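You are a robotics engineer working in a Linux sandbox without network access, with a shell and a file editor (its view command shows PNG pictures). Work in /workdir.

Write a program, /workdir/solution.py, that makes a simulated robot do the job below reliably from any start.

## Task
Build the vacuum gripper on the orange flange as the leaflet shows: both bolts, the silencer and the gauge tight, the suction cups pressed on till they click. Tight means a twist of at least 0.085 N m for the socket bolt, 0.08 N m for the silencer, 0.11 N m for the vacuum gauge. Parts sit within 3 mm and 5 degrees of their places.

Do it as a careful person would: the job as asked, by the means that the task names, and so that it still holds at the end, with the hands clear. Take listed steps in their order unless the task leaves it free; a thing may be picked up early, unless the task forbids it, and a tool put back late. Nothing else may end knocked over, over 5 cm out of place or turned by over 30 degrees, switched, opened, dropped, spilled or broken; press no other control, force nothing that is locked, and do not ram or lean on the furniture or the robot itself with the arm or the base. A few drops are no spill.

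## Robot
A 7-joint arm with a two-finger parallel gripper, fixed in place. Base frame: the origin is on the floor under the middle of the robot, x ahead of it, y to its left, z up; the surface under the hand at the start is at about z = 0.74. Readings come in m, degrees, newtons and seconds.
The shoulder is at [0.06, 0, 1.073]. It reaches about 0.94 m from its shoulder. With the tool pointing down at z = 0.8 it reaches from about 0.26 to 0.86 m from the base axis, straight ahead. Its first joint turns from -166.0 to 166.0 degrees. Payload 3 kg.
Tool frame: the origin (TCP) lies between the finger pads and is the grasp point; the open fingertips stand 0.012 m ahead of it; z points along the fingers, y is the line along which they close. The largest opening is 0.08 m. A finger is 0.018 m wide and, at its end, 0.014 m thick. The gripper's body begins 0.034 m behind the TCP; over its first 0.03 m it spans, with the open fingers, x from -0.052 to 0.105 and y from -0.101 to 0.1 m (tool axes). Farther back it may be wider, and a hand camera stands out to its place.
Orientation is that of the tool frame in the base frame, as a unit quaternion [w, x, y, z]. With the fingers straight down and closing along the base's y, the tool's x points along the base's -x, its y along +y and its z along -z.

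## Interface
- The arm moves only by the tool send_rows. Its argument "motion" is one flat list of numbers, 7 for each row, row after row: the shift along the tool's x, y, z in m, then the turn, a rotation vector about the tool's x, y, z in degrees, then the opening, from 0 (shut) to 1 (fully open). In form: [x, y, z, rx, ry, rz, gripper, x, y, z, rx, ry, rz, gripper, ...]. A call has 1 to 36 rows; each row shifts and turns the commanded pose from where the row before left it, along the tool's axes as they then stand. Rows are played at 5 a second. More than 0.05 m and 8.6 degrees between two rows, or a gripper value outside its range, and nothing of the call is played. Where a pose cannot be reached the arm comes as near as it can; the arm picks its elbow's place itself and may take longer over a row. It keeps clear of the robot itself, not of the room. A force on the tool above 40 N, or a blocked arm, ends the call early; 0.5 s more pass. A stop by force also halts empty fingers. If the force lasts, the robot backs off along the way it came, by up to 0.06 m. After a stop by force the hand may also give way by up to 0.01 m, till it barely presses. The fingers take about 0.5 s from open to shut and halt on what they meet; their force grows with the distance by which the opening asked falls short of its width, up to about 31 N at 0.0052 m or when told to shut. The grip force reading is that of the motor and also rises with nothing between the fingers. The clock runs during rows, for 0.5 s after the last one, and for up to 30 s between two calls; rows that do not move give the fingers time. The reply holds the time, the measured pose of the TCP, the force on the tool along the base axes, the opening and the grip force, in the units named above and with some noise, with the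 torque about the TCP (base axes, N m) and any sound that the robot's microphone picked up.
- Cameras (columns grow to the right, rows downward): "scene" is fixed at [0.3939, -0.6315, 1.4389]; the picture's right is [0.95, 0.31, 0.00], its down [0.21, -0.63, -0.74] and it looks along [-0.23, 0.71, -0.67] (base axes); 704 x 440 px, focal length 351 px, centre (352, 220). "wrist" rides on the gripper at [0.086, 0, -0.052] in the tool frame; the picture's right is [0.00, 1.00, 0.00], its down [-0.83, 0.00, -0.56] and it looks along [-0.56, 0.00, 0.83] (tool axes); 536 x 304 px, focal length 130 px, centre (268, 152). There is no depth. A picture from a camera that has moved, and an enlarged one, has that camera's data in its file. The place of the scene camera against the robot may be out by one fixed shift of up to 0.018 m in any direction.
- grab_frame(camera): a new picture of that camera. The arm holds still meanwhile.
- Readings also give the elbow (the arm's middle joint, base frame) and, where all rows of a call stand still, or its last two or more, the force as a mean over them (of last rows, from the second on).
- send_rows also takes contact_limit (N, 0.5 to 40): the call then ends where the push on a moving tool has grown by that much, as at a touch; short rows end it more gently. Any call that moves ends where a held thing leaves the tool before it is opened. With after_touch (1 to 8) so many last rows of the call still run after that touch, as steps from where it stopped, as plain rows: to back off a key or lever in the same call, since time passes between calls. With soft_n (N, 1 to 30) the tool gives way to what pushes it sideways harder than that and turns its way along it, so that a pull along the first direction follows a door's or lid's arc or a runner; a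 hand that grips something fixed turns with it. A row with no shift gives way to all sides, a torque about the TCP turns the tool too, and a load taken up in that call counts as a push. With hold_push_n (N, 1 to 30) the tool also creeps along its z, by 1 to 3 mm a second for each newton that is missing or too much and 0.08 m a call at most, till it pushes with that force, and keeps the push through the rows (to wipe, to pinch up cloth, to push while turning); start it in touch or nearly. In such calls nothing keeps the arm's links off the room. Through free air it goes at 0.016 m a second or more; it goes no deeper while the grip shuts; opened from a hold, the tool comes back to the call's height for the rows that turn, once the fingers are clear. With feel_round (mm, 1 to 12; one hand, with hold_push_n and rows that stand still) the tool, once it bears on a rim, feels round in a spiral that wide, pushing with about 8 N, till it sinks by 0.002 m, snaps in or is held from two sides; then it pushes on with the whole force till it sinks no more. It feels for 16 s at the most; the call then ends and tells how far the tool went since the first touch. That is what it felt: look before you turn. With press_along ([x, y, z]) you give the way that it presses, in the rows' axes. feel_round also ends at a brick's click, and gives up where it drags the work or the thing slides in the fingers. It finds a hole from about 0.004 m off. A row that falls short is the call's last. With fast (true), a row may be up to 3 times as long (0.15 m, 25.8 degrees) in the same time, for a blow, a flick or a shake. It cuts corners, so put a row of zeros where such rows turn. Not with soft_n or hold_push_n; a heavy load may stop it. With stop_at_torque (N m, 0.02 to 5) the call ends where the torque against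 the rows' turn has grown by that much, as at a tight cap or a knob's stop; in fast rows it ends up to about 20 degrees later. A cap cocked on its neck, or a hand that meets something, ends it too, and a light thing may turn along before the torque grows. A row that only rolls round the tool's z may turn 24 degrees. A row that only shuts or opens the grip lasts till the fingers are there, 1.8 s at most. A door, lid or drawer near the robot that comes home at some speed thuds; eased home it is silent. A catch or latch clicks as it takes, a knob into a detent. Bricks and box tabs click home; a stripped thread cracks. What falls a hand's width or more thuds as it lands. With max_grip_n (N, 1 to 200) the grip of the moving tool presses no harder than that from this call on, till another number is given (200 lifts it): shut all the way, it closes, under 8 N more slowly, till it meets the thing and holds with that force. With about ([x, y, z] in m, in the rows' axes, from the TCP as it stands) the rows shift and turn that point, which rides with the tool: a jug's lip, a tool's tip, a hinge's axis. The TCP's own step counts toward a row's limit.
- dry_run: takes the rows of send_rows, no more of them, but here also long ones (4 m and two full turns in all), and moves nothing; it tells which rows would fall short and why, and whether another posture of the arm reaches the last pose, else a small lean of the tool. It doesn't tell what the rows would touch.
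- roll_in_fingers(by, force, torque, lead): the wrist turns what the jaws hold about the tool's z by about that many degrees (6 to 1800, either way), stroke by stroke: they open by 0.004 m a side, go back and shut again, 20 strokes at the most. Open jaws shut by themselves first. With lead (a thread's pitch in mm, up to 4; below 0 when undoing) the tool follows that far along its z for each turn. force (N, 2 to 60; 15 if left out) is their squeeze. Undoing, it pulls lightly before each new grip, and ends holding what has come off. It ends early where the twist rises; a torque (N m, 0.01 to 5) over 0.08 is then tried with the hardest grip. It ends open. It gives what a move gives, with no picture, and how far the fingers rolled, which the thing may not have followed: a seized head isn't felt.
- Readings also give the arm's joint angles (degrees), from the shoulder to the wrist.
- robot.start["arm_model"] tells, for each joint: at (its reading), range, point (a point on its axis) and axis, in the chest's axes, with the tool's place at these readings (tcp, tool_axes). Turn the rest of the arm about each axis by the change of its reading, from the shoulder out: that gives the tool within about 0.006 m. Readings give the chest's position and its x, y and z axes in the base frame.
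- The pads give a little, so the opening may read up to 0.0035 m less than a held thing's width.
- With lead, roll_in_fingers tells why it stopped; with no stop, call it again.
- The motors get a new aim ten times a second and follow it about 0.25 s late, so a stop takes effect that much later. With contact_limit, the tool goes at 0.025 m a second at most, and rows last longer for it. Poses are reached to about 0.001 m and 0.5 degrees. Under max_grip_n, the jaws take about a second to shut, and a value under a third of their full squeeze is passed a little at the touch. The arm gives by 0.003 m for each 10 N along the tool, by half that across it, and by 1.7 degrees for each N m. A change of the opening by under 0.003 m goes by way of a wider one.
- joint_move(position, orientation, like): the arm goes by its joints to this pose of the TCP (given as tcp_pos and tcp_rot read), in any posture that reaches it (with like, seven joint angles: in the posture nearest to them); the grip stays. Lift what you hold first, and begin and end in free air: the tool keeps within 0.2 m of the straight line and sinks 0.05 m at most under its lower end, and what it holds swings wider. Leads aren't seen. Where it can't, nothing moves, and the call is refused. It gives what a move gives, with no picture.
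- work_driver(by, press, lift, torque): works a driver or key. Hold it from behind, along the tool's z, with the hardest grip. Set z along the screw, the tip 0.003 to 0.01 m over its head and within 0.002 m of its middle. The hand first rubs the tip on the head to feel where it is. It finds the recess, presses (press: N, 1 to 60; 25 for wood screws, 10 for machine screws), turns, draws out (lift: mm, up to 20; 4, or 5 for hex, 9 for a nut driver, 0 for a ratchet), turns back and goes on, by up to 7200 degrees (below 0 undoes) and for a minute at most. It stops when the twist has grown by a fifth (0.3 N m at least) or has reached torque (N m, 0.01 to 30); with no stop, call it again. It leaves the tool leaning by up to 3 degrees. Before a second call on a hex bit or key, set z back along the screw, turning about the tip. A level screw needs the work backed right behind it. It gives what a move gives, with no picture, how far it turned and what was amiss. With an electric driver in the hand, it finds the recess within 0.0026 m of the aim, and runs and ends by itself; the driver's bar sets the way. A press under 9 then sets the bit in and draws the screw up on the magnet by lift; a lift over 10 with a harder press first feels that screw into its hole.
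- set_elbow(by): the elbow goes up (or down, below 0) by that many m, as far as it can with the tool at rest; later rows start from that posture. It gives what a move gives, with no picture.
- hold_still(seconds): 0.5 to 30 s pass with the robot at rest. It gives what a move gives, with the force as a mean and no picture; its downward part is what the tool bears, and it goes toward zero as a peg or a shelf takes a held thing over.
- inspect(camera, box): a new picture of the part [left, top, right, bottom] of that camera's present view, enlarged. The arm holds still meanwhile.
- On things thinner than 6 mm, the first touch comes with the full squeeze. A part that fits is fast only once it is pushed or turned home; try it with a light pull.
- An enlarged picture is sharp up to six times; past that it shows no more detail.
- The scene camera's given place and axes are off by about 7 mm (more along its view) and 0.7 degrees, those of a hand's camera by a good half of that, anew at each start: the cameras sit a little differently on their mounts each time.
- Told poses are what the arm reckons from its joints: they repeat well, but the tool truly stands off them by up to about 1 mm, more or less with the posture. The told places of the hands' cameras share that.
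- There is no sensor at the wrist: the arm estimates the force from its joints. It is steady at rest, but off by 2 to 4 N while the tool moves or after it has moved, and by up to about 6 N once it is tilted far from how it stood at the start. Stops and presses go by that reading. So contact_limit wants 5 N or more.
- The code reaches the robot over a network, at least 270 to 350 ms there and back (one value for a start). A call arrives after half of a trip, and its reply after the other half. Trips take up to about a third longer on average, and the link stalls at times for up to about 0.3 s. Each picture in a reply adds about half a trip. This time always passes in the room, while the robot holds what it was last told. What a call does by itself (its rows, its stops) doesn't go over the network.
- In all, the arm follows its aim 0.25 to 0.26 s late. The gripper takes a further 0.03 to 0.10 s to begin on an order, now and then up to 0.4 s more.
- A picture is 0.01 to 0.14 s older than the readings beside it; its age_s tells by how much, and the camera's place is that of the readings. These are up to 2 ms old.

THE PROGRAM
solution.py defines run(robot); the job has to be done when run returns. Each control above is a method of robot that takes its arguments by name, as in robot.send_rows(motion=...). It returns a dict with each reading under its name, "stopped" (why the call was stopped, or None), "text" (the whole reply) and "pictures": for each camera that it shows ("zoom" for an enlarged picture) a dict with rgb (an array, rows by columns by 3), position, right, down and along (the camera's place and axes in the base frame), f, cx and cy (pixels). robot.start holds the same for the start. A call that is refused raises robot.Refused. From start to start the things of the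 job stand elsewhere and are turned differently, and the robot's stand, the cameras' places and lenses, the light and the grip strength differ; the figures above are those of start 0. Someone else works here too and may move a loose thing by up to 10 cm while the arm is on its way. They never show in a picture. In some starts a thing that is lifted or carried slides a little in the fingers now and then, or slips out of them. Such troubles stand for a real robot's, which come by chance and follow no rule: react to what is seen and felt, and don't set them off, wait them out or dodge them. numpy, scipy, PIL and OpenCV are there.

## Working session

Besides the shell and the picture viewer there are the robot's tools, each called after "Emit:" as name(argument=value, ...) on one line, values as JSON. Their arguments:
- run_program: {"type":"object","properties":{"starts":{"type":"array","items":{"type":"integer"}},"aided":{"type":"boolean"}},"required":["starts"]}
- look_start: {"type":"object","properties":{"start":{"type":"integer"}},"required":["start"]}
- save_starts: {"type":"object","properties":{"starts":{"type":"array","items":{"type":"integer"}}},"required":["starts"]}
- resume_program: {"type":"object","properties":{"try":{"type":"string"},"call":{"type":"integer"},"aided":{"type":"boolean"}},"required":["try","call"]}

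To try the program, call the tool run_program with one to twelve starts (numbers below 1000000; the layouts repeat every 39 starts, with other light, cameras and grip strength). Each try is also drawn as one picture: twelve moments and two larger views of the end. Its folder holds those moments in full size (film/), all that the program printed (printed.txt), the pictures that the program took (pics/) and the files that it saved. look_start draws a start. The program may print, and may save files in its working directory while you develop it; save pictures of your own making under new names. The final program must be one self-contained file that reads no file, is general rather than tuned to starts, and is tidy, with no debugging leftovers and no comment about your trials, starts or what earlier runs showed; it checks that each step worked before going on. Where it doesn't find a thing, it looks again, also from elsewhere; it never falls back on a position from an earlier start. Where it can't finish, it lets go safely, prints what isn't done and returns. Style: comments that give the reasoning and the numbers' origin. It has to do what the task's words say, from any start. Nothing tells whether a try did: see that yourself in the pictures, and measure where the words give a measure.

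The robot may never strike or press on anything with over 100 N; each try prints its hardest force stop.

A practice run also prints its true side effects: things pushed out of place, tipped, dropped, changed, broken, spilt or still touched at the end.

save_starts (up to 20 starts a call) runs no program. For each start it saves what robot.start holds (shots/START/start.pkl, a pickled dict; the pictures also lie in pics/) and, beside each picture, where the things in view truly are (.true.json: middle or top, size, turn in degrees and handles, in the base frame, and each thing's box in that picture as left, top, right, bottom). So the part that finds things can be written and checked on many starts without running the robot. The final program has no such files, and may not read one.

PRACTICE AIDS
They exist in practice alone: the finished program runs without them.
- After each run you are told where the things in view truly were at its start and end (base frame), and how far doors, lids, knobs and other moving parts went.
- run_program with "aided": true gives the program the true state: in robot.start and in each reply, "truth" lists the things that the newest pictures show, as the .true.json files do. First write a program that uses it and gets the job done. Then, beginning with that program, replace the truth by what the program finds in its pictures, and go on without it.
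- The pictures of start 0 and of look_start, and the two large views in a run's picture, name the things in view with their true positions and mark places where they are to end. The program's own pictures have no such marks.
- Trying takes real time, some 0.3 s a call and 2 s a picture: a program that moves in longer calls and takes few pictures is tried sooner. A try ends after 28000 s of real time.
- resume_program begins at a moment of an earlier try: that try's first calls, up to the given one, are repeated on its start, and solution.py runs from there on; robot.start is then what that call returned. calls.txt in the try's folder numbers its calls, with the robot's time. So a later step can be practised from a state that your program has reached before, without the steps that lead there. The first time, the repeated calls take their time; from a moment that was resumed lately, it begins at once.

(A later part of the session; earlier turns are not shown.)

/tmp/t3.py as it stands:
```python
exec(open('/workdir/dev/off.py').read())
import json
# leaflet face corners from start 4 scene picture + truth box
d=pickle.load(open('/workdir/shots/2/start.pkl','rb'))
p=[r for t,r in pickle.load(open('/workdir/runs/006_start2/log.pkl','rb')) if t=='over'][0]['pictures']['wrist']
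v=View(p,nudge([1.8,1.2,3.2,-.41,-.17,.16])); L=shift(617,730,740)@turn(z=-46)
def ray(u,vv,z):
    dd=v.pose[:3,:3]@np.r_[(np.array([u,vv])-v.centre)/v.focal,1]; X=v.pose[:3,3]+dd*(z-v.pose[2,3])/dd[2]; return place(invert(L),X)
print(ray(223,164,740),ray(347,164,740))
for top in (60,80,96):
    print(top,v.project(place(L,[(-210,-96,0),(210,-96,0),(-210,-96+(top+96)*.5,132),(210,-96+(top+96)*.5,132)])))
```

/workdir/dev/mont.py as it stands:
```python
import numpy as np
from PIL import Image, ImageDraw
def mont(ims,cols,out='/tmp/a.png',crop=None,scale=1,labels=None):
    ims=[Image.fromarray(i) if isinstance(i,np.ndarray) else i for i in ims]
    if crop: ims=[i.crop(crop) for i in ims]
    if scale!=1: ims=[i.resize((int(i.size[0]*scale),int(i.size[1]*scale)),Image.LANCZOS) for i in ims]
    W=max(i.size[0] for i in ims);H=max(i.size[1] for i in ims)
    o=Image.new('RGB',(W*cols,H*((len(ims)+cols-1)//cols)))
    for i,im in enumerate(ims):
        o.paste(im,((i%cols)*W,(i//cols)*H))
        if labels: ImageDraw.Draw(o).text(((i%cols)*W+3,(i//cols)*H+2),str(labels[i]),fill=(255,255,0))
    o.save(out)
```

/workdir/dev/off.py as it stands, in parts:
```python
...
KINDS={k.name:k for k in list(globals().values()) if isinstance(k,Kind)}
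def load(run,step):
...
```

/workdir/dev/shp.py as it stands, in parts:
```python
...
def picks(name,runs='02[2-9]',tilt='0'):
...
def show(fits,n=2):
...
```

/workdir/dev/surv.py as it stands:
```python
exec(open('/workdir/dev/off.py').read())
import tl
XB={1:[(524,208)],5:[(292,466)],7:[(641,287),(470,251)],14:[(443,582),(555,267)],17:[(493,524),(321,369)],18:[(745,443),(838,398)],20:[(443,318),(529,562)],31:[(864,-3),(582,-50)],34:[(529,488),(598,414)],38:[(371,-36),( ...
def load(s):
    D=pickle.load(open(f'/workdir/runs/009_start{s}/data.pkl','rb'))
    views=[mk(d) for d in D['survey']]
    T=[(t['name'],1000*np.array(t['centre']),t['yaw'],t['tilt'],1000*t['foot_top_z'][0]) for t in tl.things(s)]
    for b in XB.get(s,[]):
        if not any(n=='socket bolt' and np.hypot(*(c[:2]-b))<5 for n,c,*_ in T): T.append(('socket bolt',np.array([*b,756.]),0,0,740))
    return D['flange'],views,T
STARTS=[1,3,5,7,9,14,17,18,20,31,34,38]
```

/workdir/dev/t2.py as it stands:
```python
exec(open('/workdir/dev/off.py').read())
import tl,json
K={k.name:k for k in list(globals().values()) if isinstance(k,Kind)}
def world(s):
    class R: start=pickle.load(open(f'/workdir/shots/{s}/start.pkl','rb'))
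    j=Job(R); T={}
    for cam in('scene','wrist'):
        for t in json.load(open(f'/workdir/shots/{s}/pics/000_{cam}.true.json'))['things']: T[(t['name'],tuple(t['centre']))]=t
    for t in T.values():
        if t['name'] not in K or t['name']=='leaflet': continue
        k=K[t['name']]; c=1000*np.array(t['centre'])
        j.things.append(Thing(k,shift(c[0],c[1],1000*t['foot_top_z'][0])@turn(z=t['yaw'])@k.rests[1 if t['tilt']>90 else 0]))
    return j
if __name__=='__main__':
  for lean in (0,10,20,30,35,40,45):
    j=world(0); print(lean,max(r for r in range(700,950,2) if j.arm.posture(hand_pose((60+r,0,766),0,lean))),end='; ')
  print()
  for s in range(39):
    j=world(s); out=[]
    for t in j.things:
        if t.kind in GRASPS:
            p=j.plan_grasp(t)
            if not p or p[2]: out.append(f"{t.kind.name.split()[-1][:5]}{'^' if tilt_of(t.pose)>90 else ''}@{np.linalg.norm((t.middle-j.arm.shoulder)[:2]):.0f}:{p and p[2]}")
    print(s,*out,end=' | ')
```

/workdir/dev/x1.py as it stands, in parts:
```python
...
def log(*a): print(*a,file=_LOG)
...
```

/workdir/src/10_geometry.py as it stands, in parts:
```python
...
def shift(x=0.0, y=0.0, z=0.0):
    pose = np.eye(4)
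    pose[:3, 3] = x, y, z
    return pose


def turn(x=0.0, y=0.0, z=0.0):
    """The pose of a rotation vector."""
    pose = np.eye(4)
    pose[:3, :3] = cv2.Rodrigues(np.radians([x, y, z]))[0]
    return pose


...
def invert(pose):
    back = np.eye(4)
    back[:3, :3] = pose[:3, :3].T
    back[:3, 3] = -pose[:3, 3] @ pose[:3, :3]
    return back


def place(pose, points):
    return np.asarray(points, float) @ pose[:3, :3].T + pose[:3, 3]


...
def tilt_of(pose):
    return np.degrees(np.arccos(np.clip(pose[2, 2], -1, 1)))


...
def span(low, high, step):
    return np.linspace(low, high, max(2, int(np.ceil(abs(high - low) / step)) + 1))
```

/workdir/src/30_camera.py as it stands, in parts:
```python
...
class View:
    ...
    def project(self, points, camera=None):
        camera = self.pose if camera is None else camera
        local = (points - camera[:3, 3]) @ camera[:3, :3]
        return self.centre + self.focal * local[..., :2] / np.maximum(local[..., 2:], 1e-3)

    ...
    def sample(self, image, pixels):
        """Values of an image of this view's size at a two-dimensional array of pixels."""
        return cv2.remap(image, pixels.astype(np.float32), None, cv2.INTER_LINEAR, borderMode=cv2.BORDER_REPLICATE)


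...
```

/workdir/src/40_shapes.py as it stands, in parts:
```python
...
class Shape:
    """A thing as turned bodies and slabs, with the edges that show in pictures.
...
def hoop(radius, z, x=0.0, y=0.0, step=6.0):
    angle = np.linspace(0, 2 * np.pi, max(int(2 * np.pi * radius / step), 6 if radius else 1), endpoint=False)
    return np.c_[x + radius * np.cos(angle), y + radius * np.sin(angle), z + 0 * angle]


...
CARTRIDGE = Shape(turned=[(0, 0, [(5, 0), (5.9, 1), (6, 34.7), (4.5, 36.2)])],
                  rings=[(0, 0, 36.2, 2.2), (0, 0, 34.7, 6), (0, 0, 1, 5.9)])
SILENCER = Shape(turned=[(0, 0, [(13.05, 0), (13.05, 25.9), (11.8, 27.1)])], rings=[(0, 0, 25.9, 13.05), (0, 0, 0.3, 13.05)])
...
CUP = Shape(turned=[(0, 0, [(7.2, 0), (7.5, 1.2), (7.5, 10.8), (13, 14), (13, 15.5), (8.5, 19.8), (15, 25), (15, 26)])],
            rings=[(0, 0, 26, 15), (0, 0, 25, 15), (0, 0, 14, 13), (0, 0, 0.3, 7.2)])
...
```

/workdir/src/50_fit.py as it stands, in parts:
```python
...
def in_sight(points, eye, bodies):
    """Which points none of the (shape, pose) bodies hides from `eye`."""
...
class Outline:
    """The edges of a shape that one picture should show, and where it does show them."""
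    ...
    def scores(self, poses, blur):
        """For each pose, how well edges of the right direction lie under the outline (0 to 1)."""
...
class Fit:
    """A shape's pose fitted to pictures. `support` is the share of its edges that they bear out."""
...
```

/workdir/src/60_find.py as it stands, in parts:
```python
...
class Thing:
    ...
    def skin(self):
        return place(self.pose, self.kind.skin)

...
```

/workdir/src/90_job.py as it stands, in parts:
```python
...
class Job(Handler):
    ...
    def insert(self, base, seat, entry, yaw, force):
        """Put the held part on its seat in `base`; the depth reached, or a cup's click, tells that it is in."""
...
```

```bash
cd /workdir; cat dev/t3.py; cat dev/t1.py; python3 - <<'P'
import json
for s in (0,4):
    for cam in('scene','wrist'):
        print([ (t['name']) for t in json.load(open(f'/workdir/shots/{s}/pics/000_{cam}.true.json'))['things']])
P
nproc; free -g | head -2
```

```text
exec(open('/workdir/dev/t2.py').read().split("if __name__")[0])
import sys
def full(s):
    j=world(s)
    T={t['name']:t for cam in('scene','wrist') for t in json.load(open(f'/workdir/shots/{s}/pics/000_{cam}.true.json'))['things']}
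    if 'gauge stand' not in T: return None
    g=1000*np.array(T['gauge stand']['centre'])
    F=shift(g[0],g[1],790)@turn(z=T['gauge stand']['yaw'])
    F=F@shift(125.2,-75.3,0)
    j.flange=Thing(flange_kind,F,True); j.things.insert(0,j.flange)
    if 'leaflet' in T:
        c=1000*np.array(T['leaflet']['centre']); j.things.append(Thing(leaflet_kind,shift(*c)@turn(z=T['leaflet']['yaw'])@turn(x=-34)@shift(z=-159),True))
    return j
if __name__=='__main__':
  for s in range(39):
    j=full(s)
    if not j: print(s,'?'); continue
    F=j.flange.pose; P=raised(F,14); j.things=[t for t in j.things if t.kind not in GRASPS or t.kind is key_kind]
    j.things+=[Thing(disc_kind,F,True),Thing(plate_kind,P,True)]
    out=[]
    for kind,seat in [(bolt_kind,(x,y,BOLT_RESTING)) for x,y in BOLT_PLACES]+[(cartridge_kind,(0,0,7)),(silencer_kind,(0,0,SILENCER_RESTING)),(gauge_kind,(45,0,GAUGE_RESTING))]+[(cup_kind,(x,y,CUP_SEAT)) for x,y in STEM_PLACES]:
        t=Thing(kind,P@shift(*seat),True); grip=invert(GRASPS[kind].tool(np.eye(4),0,0))
        y=j.plan_placing(t,grip,t.pose,ALL_ROUND)
        out.append(f"{wrap(y[0]-azimuth(F[:,0])):.0f}:{j.room(holding(grip,t.pose,y[0]),GRASPS[kind].opening-2,j.obstacles()):.0f}" if y else 'NONE'); j.things.append(t)
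    print(s,F[:2,3].round(),round(azimuth(F[:,0])),*out)
exec(open('/workdir/dev/surv.py').read())
ims=[]
for s in [int(a) for a in sys.argv[1:]] or STARTS:
    F,views,T=load(s); t0=time.time()
    v=views[1]; px=v.project(place(F,grid(span(-200,300,10),span(-200,150,10),[-50])[:,:,0]))
    cloth=np.median(v.sample(tints(v),px)[v.shows(px)],0)
    for v in views:
        sort_paints(v,cloth); wipe(v,Shape(slabs=finger_slabs(80)),v.told@invert(HandCamera.MOUNT))
    S=Search(views,F,[Thing(flange_kind,F)])
    pose,l=sweep(leaflet_kind,turn(x=-34),F@shift(0,220,-50),views,100,60)
    out=[] and [f'leaf {l:.2f} {(invert(F)@pose)[:2,3].round(0)} {azimuth((invert(F)@pose)[:,0]):.0f}']
    S.add(Thing(leaflet_kind,pose))
    for kind,n in INVENTORY:
        S.find(kind,n)
        got=[t for t in S.things if t.kind is kind]
        rest=[m for m,t in S.guesses if all(np.linalg.norm(t.middle-g.middle)>15 for g in got)]
        txt=''
        for t in got:
            c=[(np.linalg.norm(c[:2]-t.middle[:2]),tilt,yaw) for nm,c,yaw,tilt,z in T if nm==kind.name]
            d,tilt,yaw=min(c) if c else (0,0,0)
            alt=[m for m,g in S.guesses if np.linalg.norm(t.middle-g.middle)<15 and abs(tilt_of(g.pose)-tilt_of(t.pose))>5]
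            bad=d>2.5 or abs(tilt-tilt_of(t.pose))>5 or (kind.spin and abs(wrap((azimuth(t.pose[:,0])-yaw)*4))>8)
            txt+=f" {t.merit:.2f}"+(f"/{max(alt):.2f}" if alt and kind in (gauge_kind,) else '')+(f"!!({d:.0f},{tilt_of(t.pose):.0f},{azimuth(t.pose[:,0])-yaw:.0f})" if bad else '')
        out.append(kind.name.split()[-1][:4]+txt+(' MISSING' if len(got)<n else '')+(f' x{max(rest):.2f}' if rest else ''))
    print(s,f'{time.time()-t0:.0f}s',' | '.join(out))
    im=views[1].rgb.copy()
    for t in S.things:
        for p in views[1].project(t.skin[::3]): cv2.circle(im,(int(p[0]),int(p[1])),0,(255,0,255))
    ims.append(im)
mont(ims[:4],2,scale=.75)
['adapter disc', 'gripper plate', 'ejector cartridge', 'silencer', 'vacuum gauge', 'suction cup', 'suction cup', 'suction cup', 'suction cup', 'gauge stand', 'hex key', 'peg board', 'drilled block']
['adapter disc', 'gripper plate', 'ejector cartridge', 'silencer', 'vacuum gauge', 'suction cup', 'suction cup', 'suction cup', 'suction cup', 'gauge stand', 'hex key', 'peg board', 'drilled block']
['adapter disc', 'gripper plate', 'ejector cartridge', 'socket bolt', 'silencer', 'vacuum gauge', 'suction cup', 'suction cup', 'suction cup', 'suction cup']
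['adapter disc', 'gripper plate', 'ejector cartridge', 'socket bolt', 'silencer', 'vacuum gauge', 'suction cup', 'suction cup', 'suction cup', 'suction cup']
2
               total        used        free      shared  buff/cache   available
Mem:               3           0           3           0           0           3
```

```bash
cd /workdir; grep -n "CARTRIDGE\|SILENCER" runs/026_start12/log.txt | head -12 | cut -c1-60; python3 - <<'P'
from PIL import Image
import glob,sys
sys.path.insert(0,'dev')
from mont import mont
def g(s,n,k=-1):
    im=Image.open(glob.glob(f'/workdir/runs/026_start{s}/o{n:03d}*')[0]); w=1072
    k=k%(im.width//w); return im.crop((k*w+236,0,k*w+836,608)).resize((400,405))
import re
L=open('runs/026_start12/log.txt').read()
c=int(re.findall(r'o(\d+) check_grip CARTRIDGE',L)[0]); s=int(re.findall(r'o(\d+) check_grip SILENCER',L)[0])
ims=[g(12,186,0),g(12,186,2),g(12,187),g(5,185,0),g(5,185,2),g(12,c),g(12,c-1,0),g(12,s)]
o=Image.new('RGB',(1600,810))
for i,im in enumerate(ims): o.paste(im,(i%4*400,i//4*405))
o.save('/tmp/a.png')
P
```

```text
192: o84 fit_resting CARTRIDGE 0.97 [0.04 0.65 0.18 0.   0. 
193: o85 fit_resting CARTRIDGE 0.98 [0.07 0.04 0.13 0.   0. 
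194: o86 fit_resting CARTRIDGE 0.97 [ 0.05  0.17 -0.24  0.  
196: o87 fit_resting CARTRIDGE 0.91 [ 0.04 -0.06  0.05  0.  
197: o88 check_grip CARTRIDGE 0.92 [-0.01  0.17 -0.   -0.12 
199: o89 check_grip CARTRIDGE 0.95 [-0.01  0.18 -0.   -0.02 
201: o91 check_grip CARTRIDGE 0.92 [-0.01  0.18 -0.01 -0.06 
208: o94 height_over CARTRIDGE 0.97 [ 0.09  0.18 -0.24 -0.3 
209: o95 height_over CARTRIDGE 0.97 [ 0.1   0.18 -0.55 -0.29
213: o96 fit_resting SILENCER 0.86 [0.11 0.9  0.04 0.   0.  
214: o97 fit_resting SILENCER 0.86 [-0.22 -0.09  0.03  0.   
215: o98 fit_resting SILENCER 0.86 [-0.18 -0.16  0.48  0.   
```

View /tmp/a.png

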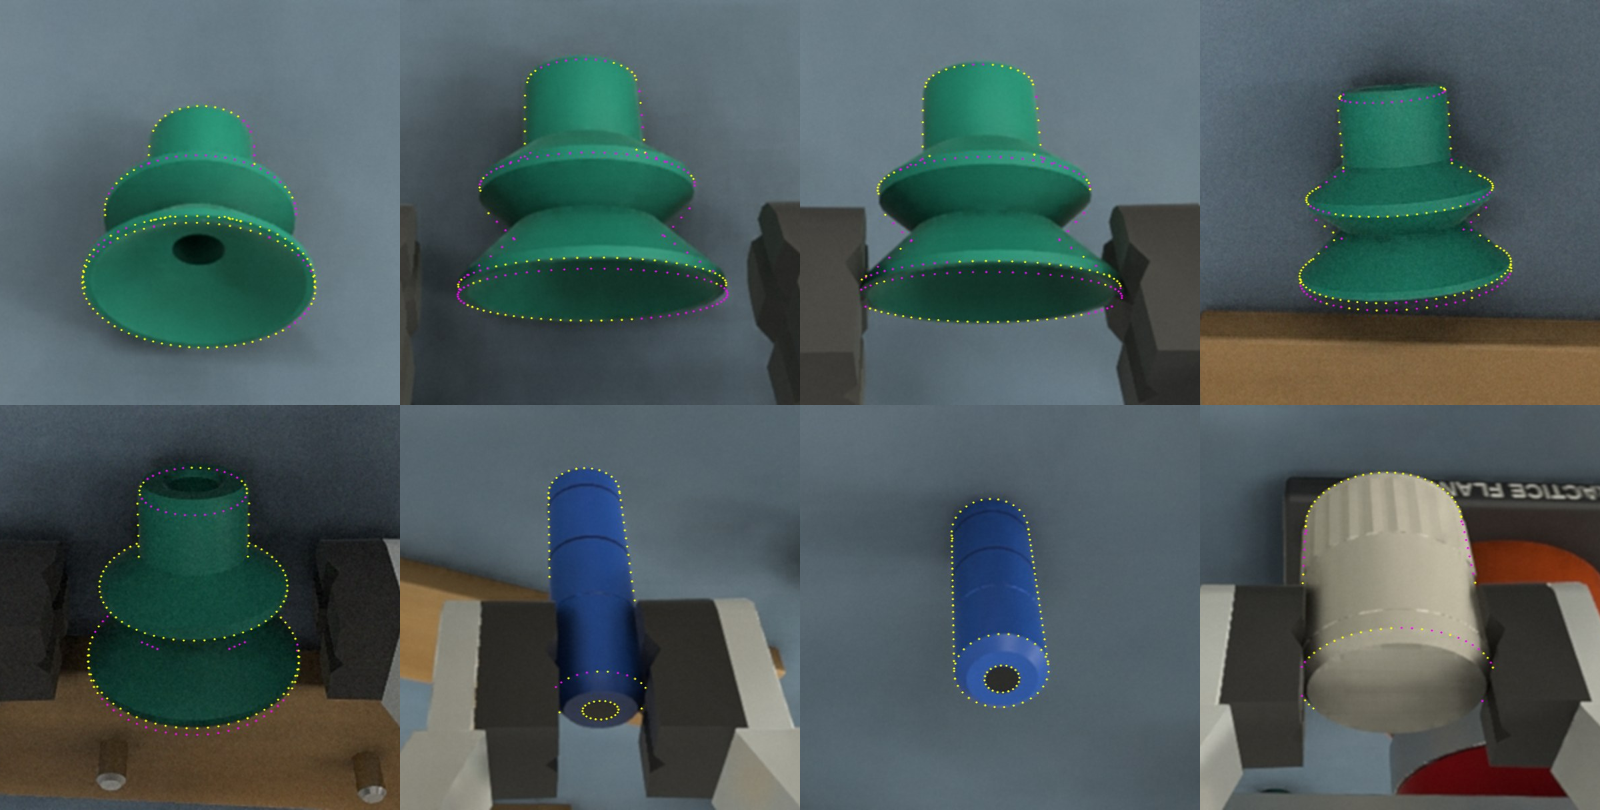

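```bash
cd /workdir; cat dev/shp.py; ls runs/026_start12/pics | sed -n '100,106p'; cat runs/026_start12/pics/$(ls runs/026_start12/pics | grep json | sed -n 60p); sed -n '520,536p' runs/026_start12/calls.txt | cut -c1-150
```

```text
exec(open('/workdir/dev/off.py').read())
import re,json,os
from PIL import Image
def pic(d,n,corr):
    j=json.load(open(f'{d}/pics/{n}.json')); p={k:np.array(v) if isinstance(v,list) else v for k,v in j.items()}
    p['rgb']=np.array(Image.open(f'{d}/pics/{n}.png').convert('RGB')); return View(p,corr)
def picks(name,runs='02[2-9]',tilt='0'):
    out=[]
    for d in sorted(glob.glob(f'/workdir/runs/{runs}*')):
        if not os.path.exists(d+'/state02.pkl'): continue
        corr=pickle.load(open(d+'/state02.pkl','rb'))['corr']; zs=sorted(int(f.split('/')[-1].split('_')[0]) for f in glob.glob(d+'/pics/*_zoom.json'))
        cs=[int(l.split()[0]) for l in open(d+'/calls.txt') if 'inspect' in l]
        for l in open(d+'/log.txt'):
            m=re.match(rf'> pick {name} t=\d+ call=(\d+) \[(.*)\] tilt {tilt} ',l)
            if m:
                ns=[z for z,c in zip(zs,cs) if c>int(m[1])][:3]; vs=[pic(d,f'{z:03d}_zoom',corr) for z in ns]
                for v in vs: v.tool=v.told@invert(HandCamera.MOUNT); v.screens=[(hand_shape(GRASPS[KINDS[name]].opening),v.tool)]
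                out.append((np.array(m[2].split(),float),vs))
    return out
def refine(name,make,p0,fixed=(),n=8,tilt='0'):
    k=KINDS[name]; P=picks(name,tilt=tilt)[:n]; p=dict(p0); poses=[]
    for mid,vs in P:
        poses.append(shift(*mid)@k.rests[0 if tilt=='0' else 1]@shift()); poses[-1][2,3]+=mid[2]-place(poses[-1],k.middle)[2]
    keys=[a for a in p if a not in fixed]
    for it in range(6):
        S=make(**p); rows=[];res=[];ws=[];sup=[];fits=[]
        for i,(mid,vs) in enumerate(P):
            f=Fit(S,poses[i],vs,(2,2,1,0,0,0)); poses[i]=f.pose; sup.append(f.support); fits.append(f)
            for o in f.outlines:
                eye=place(invert(f.pose),o.view.pose[:3,3]); pts=S.edges(eye)[0]
                idx=cKDTree(pts).query(o.points)[1]; r0=o.misses(f.pose)/o.scale; J=np.zeros((len(r0),len(keys)+3*len(P))); keep=o.points
                for c,a in enumerate(keys):
                    q=make(**{**p,a:p[a]+.001}).edges(eye)[0]
                    if len(q)==len(pts): o.points=q[idx]; J[:,c]=(o.misses(f.pose)/o.scale-r0)/.001; o.points=keep
                for c in range(3): J[:,len(keys)+3*i+c]=(o.misses(shift(*np.eye(3)[c]*.01)@f.pose)/o.scale-r0)/.01
                rows.append(J);res.append(r0);ws.append(o.weights/(1+(r0/.25)**2))
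        J,r,w=np.concatenate(rows),np.concatenate(res),np.concatenate(ws)
        d=-np.linalg.solve(J.T*w@J+np.eye(J.shape[1])*.5,J.T*w@r)
        for c,a in enumerate(keys): p[a]+=d[c]
    print(name,{a:round(float(b),2) for a,b in p.items()},'support',np.round(sup,2),'z',[round(x[2,3],1) for x in poses])
    return fits
def show(fits,n=2):
    ims=[]
    for f in fits[:n]:
        row=[]
        for o,im in zip(f.outlines,overlay(f)):
            c=o.drawn(f.pose)[0].mean(0)*2; x=int(np.clip(c[0]-240,0,1072-480)); y=int(np.clip(c[1]-240,0,608-480)); row.append(np.clip(im[y:y+480,x:x+480]*1.4,0,255).astype(np.uint8))
        ims.append(np.hstack(row))
    Image.fromarray(np.vstack(ims)).save('/tmp/a.png')
113_zoom.png
115_zoom.json
115_zoom.png
122_zoom.json
122_zoom.png
125_zoom.json
125_zoom.png
{"position": [0.3971, 0.5236, 0.9107], "right": [-0.8413, 0.5406, 0.0028], "down": [0.5245, 0.8151, 0.2459], "along": [0.1307, 0.2084, -0.9693], "f": 130.1, "cx": 268.0, "cy": 152.0, "age_s": 0.024}520 1084.1 s inspect
521 1087.4 s send_rows
522 1087.7 s inspect
523 1088.1 s inspect
524 1088.5 s inspect
525 1089.0 s inspect
526 1095.3 s send_rows
527 1095.5 s grab_frame
528 1096.0 s inspect
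529 1097.6 s send_rows
530 1097.9 s inspect
531 1100.0 s send_rows
532 1100.3 s inspect
533 1101.9 s send_rows
534 1103.7 s send_rows
535 1104.0 s inspect
536 1118.7 s send_rows
```

```bash
cd /workdir; cat > /tmp/t.py <<'P'
exec(open('/workdir/dev/shp.py').read())
def pattern(shape,marks,pose,views):
    out=[]
    for v in views:
        pts=place(pose,marks); eye=v.pose[:3,3]
        n=(marks*[1,1,0])@pose[:3,:3].T; n/=np.linalg.norm(n,axis=1,keepdims=True)
        ray=eye-pts; ray/=np.linalg.norm(ray,axis=1,keepdims=True)
        side=ray-np.outer(ray@pose[:3,2],pose[:3,2]); 
        keep=((n*side).sum(1)>0.75*np.linalg.norm(side,axis=1))&in_sight(pts,eye,v.screens)
        g=np.log(v.smooth.sum(2)+20); s=v.focal/np.linalg.norm(pose[:3,3]-eye)
        hp=np.abs(cv2.GaussianBlur(g,(0,0),.12*s)-cv2.GaussianBlur(g,(0,0),.5*s))
        out.append(v.sample(hp,v.project(pts[keep])[None]).ravel()**2)
    return np.sqrt(np.concatenate(out).mean())
for name,marks in (('ejector cartridge',np.concatenate([hoop(5.9,z+d,step=1) for z in (4,15) for d in span(-1,1,.25)])),('silencer',np.concatenate([hoop(13,z,step=.5) for z in span(2.5,7,1)]))):
    k=KINDS[name]; res=[]
    for mid,vs in picks(name,'026')[:12]:
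        pose=shift(*mid)@shift(*-k.middle); pose=Fit(k.shape,pose,vs[:2],(2,2,1,0,0,0)).pose
        flip=pose@shift(*k.middle)@turn(x=180)@shift(*-k.middle)
        res.append('/'.join(f"{pattern(k.shape,marks,pose,u)/pattern(k.shape,marks,flip,u):.1f}" for u in (vs[:1],vs[1:2])))
        if len(res)==3:
            v=vs[1]; zs=span(0,k.shape.length,.5); print([ (float(z.round(1)),int(1000*pattern(k.shape,hoop(marks[0,0],z,step=.5),pose,[v]))) for z in zs][::1 if 'cart' in name else 3])
    print(name,*res)
# cup from the side
mk_=lambda r1,z1,rb,zb,zb2,rw,zw,zr,rt:Shape(turned=[(0,0,[(7.2,0),(7.5,1.2),(r1,z1),(rb,zb),(rb,zb2),(rw,zw),(15,zr),(rt,26)])],rings=[(0,0,zr,15),(0,0,zb,rb),(0,0,.3,7.2)])
P=picks('suction cup','026','80')+picks('suction cup','022','80'); print(len(P))
S=mk_(7.5,10.8,13,14,15.5,7,19.6,25.2,14.3)
fits=[]
for mid,vs in P:
    best=None
    for a in range(0,360,15):
        pose=shift(*mid)@turn(z=a)@turn(x=-80)@shift(0,0,-13); sc=sum(Outline(S,pose,v).scores([pose],.6)[0] for v in vs[:1])
        if best is None or sc>best[0]: best=(sc,pose)
    pose=best[1]
    for i in range(3): f=Fit(S,pose,vs,(2,2,2,6,6,6),about=invert(pose)@shift(*place(pose,(0,0,13)))); pose=f.pose
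    print(round(f.support,2),round(Fit(CUP,pose,vs,(2,2,2,6,6,0)).support,2),tilt_of(pose),place(pose,S.skin(2))[:,2].min()); fits.append(f)
show(fits,3)
P
python3 /tmp/t.py
```

```text
[(0.0, 30), (0.5, 32), (1.0, 37), (1.5, 49), (2.0, 23), (2.5, 13), (3.0, 17), (3.5, 30), (4.0, 42), (4.5, 79), (5.0, 102), (5.5, 46), (6.0, 38), (6.4, 15), (6.9, 12), (7.4, 10), (7.9, 9), (8.4, 10), (8.9, 13), (9.4, 9), (9.9, 9), (10.4, 11), (10.9, 12), (11.4, 7), (11.9, 10), (12.4, 12), (12.9, 9), (13.4, 21), (13.9, 55), (14.4, 56), (14.9, 154), (15.4, 54), (15.9, 42), (16.4, 17), (16.9, 8), (17.4, 9), (17.9, 9), (18.3, 6), (18.8, 9), (19.3, 6), (19.8, 7), (20.3, 7), (20.8, 7), (21.3, 11), (21.8, 7), (22.3, 9), (22.8, 16), (23.3, 22), (23.8, 63), (24.3, 22), (24.8, 22), (25.3, 11), (25.8, 9), (26.3, 9), (26.8, 8), (27.3, 9), (27.8, 8), (28.3, 7), (28.8, 9), (29.3, 7), (29.8, 8), (30.2, 10), (30.7, 8), (31.2, 11), (31.7, 9), (32.2, 5), (32.7, 9), (33.2, 6), (33.7, 16), (34.2, 36), (34.7, 33), (35.2, 26), (35.7, 8), (36.2, 8)]
ejector cartridge 4.5/10.1 3.7/9.1 4.5/7.4 4.0/10.6 5.3/7.7 4.0/5.6 3.0/4.3 3.0/5.5 3.4/0.7 4.6/9.2 2.5/5.9
[(0.0, 100), (1.5, 58), (3.0, 16), (4.4, 18), (5.9, 16), (7.4, 17), (8.9, 16), (10.3, 19), (11.8, 64), (13.3, 6), (14.8, 5), (16.3, 4), (17.7, 5), (19.2, 4), (20.7, 3), (22.2, 4), (23.7, 51), (25.1, 14), (26.6, 27)]
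silencer 0.8/1.6 0.9/1.3 1.2/0.8 1.1/1.7 0.9/1.4 1.1/1.2 0.7/1.1 0.6/0.7 1.0/1.0
4
0.37 0.31 80.1033614802794 738.8317749620269
0.69 0.66 72.13098515219669 740.3666744568834
0.78 0.87 79.22902563720353 740.4469974969014
0.54 0.5 82.39761735281334 740.2947413548495
```

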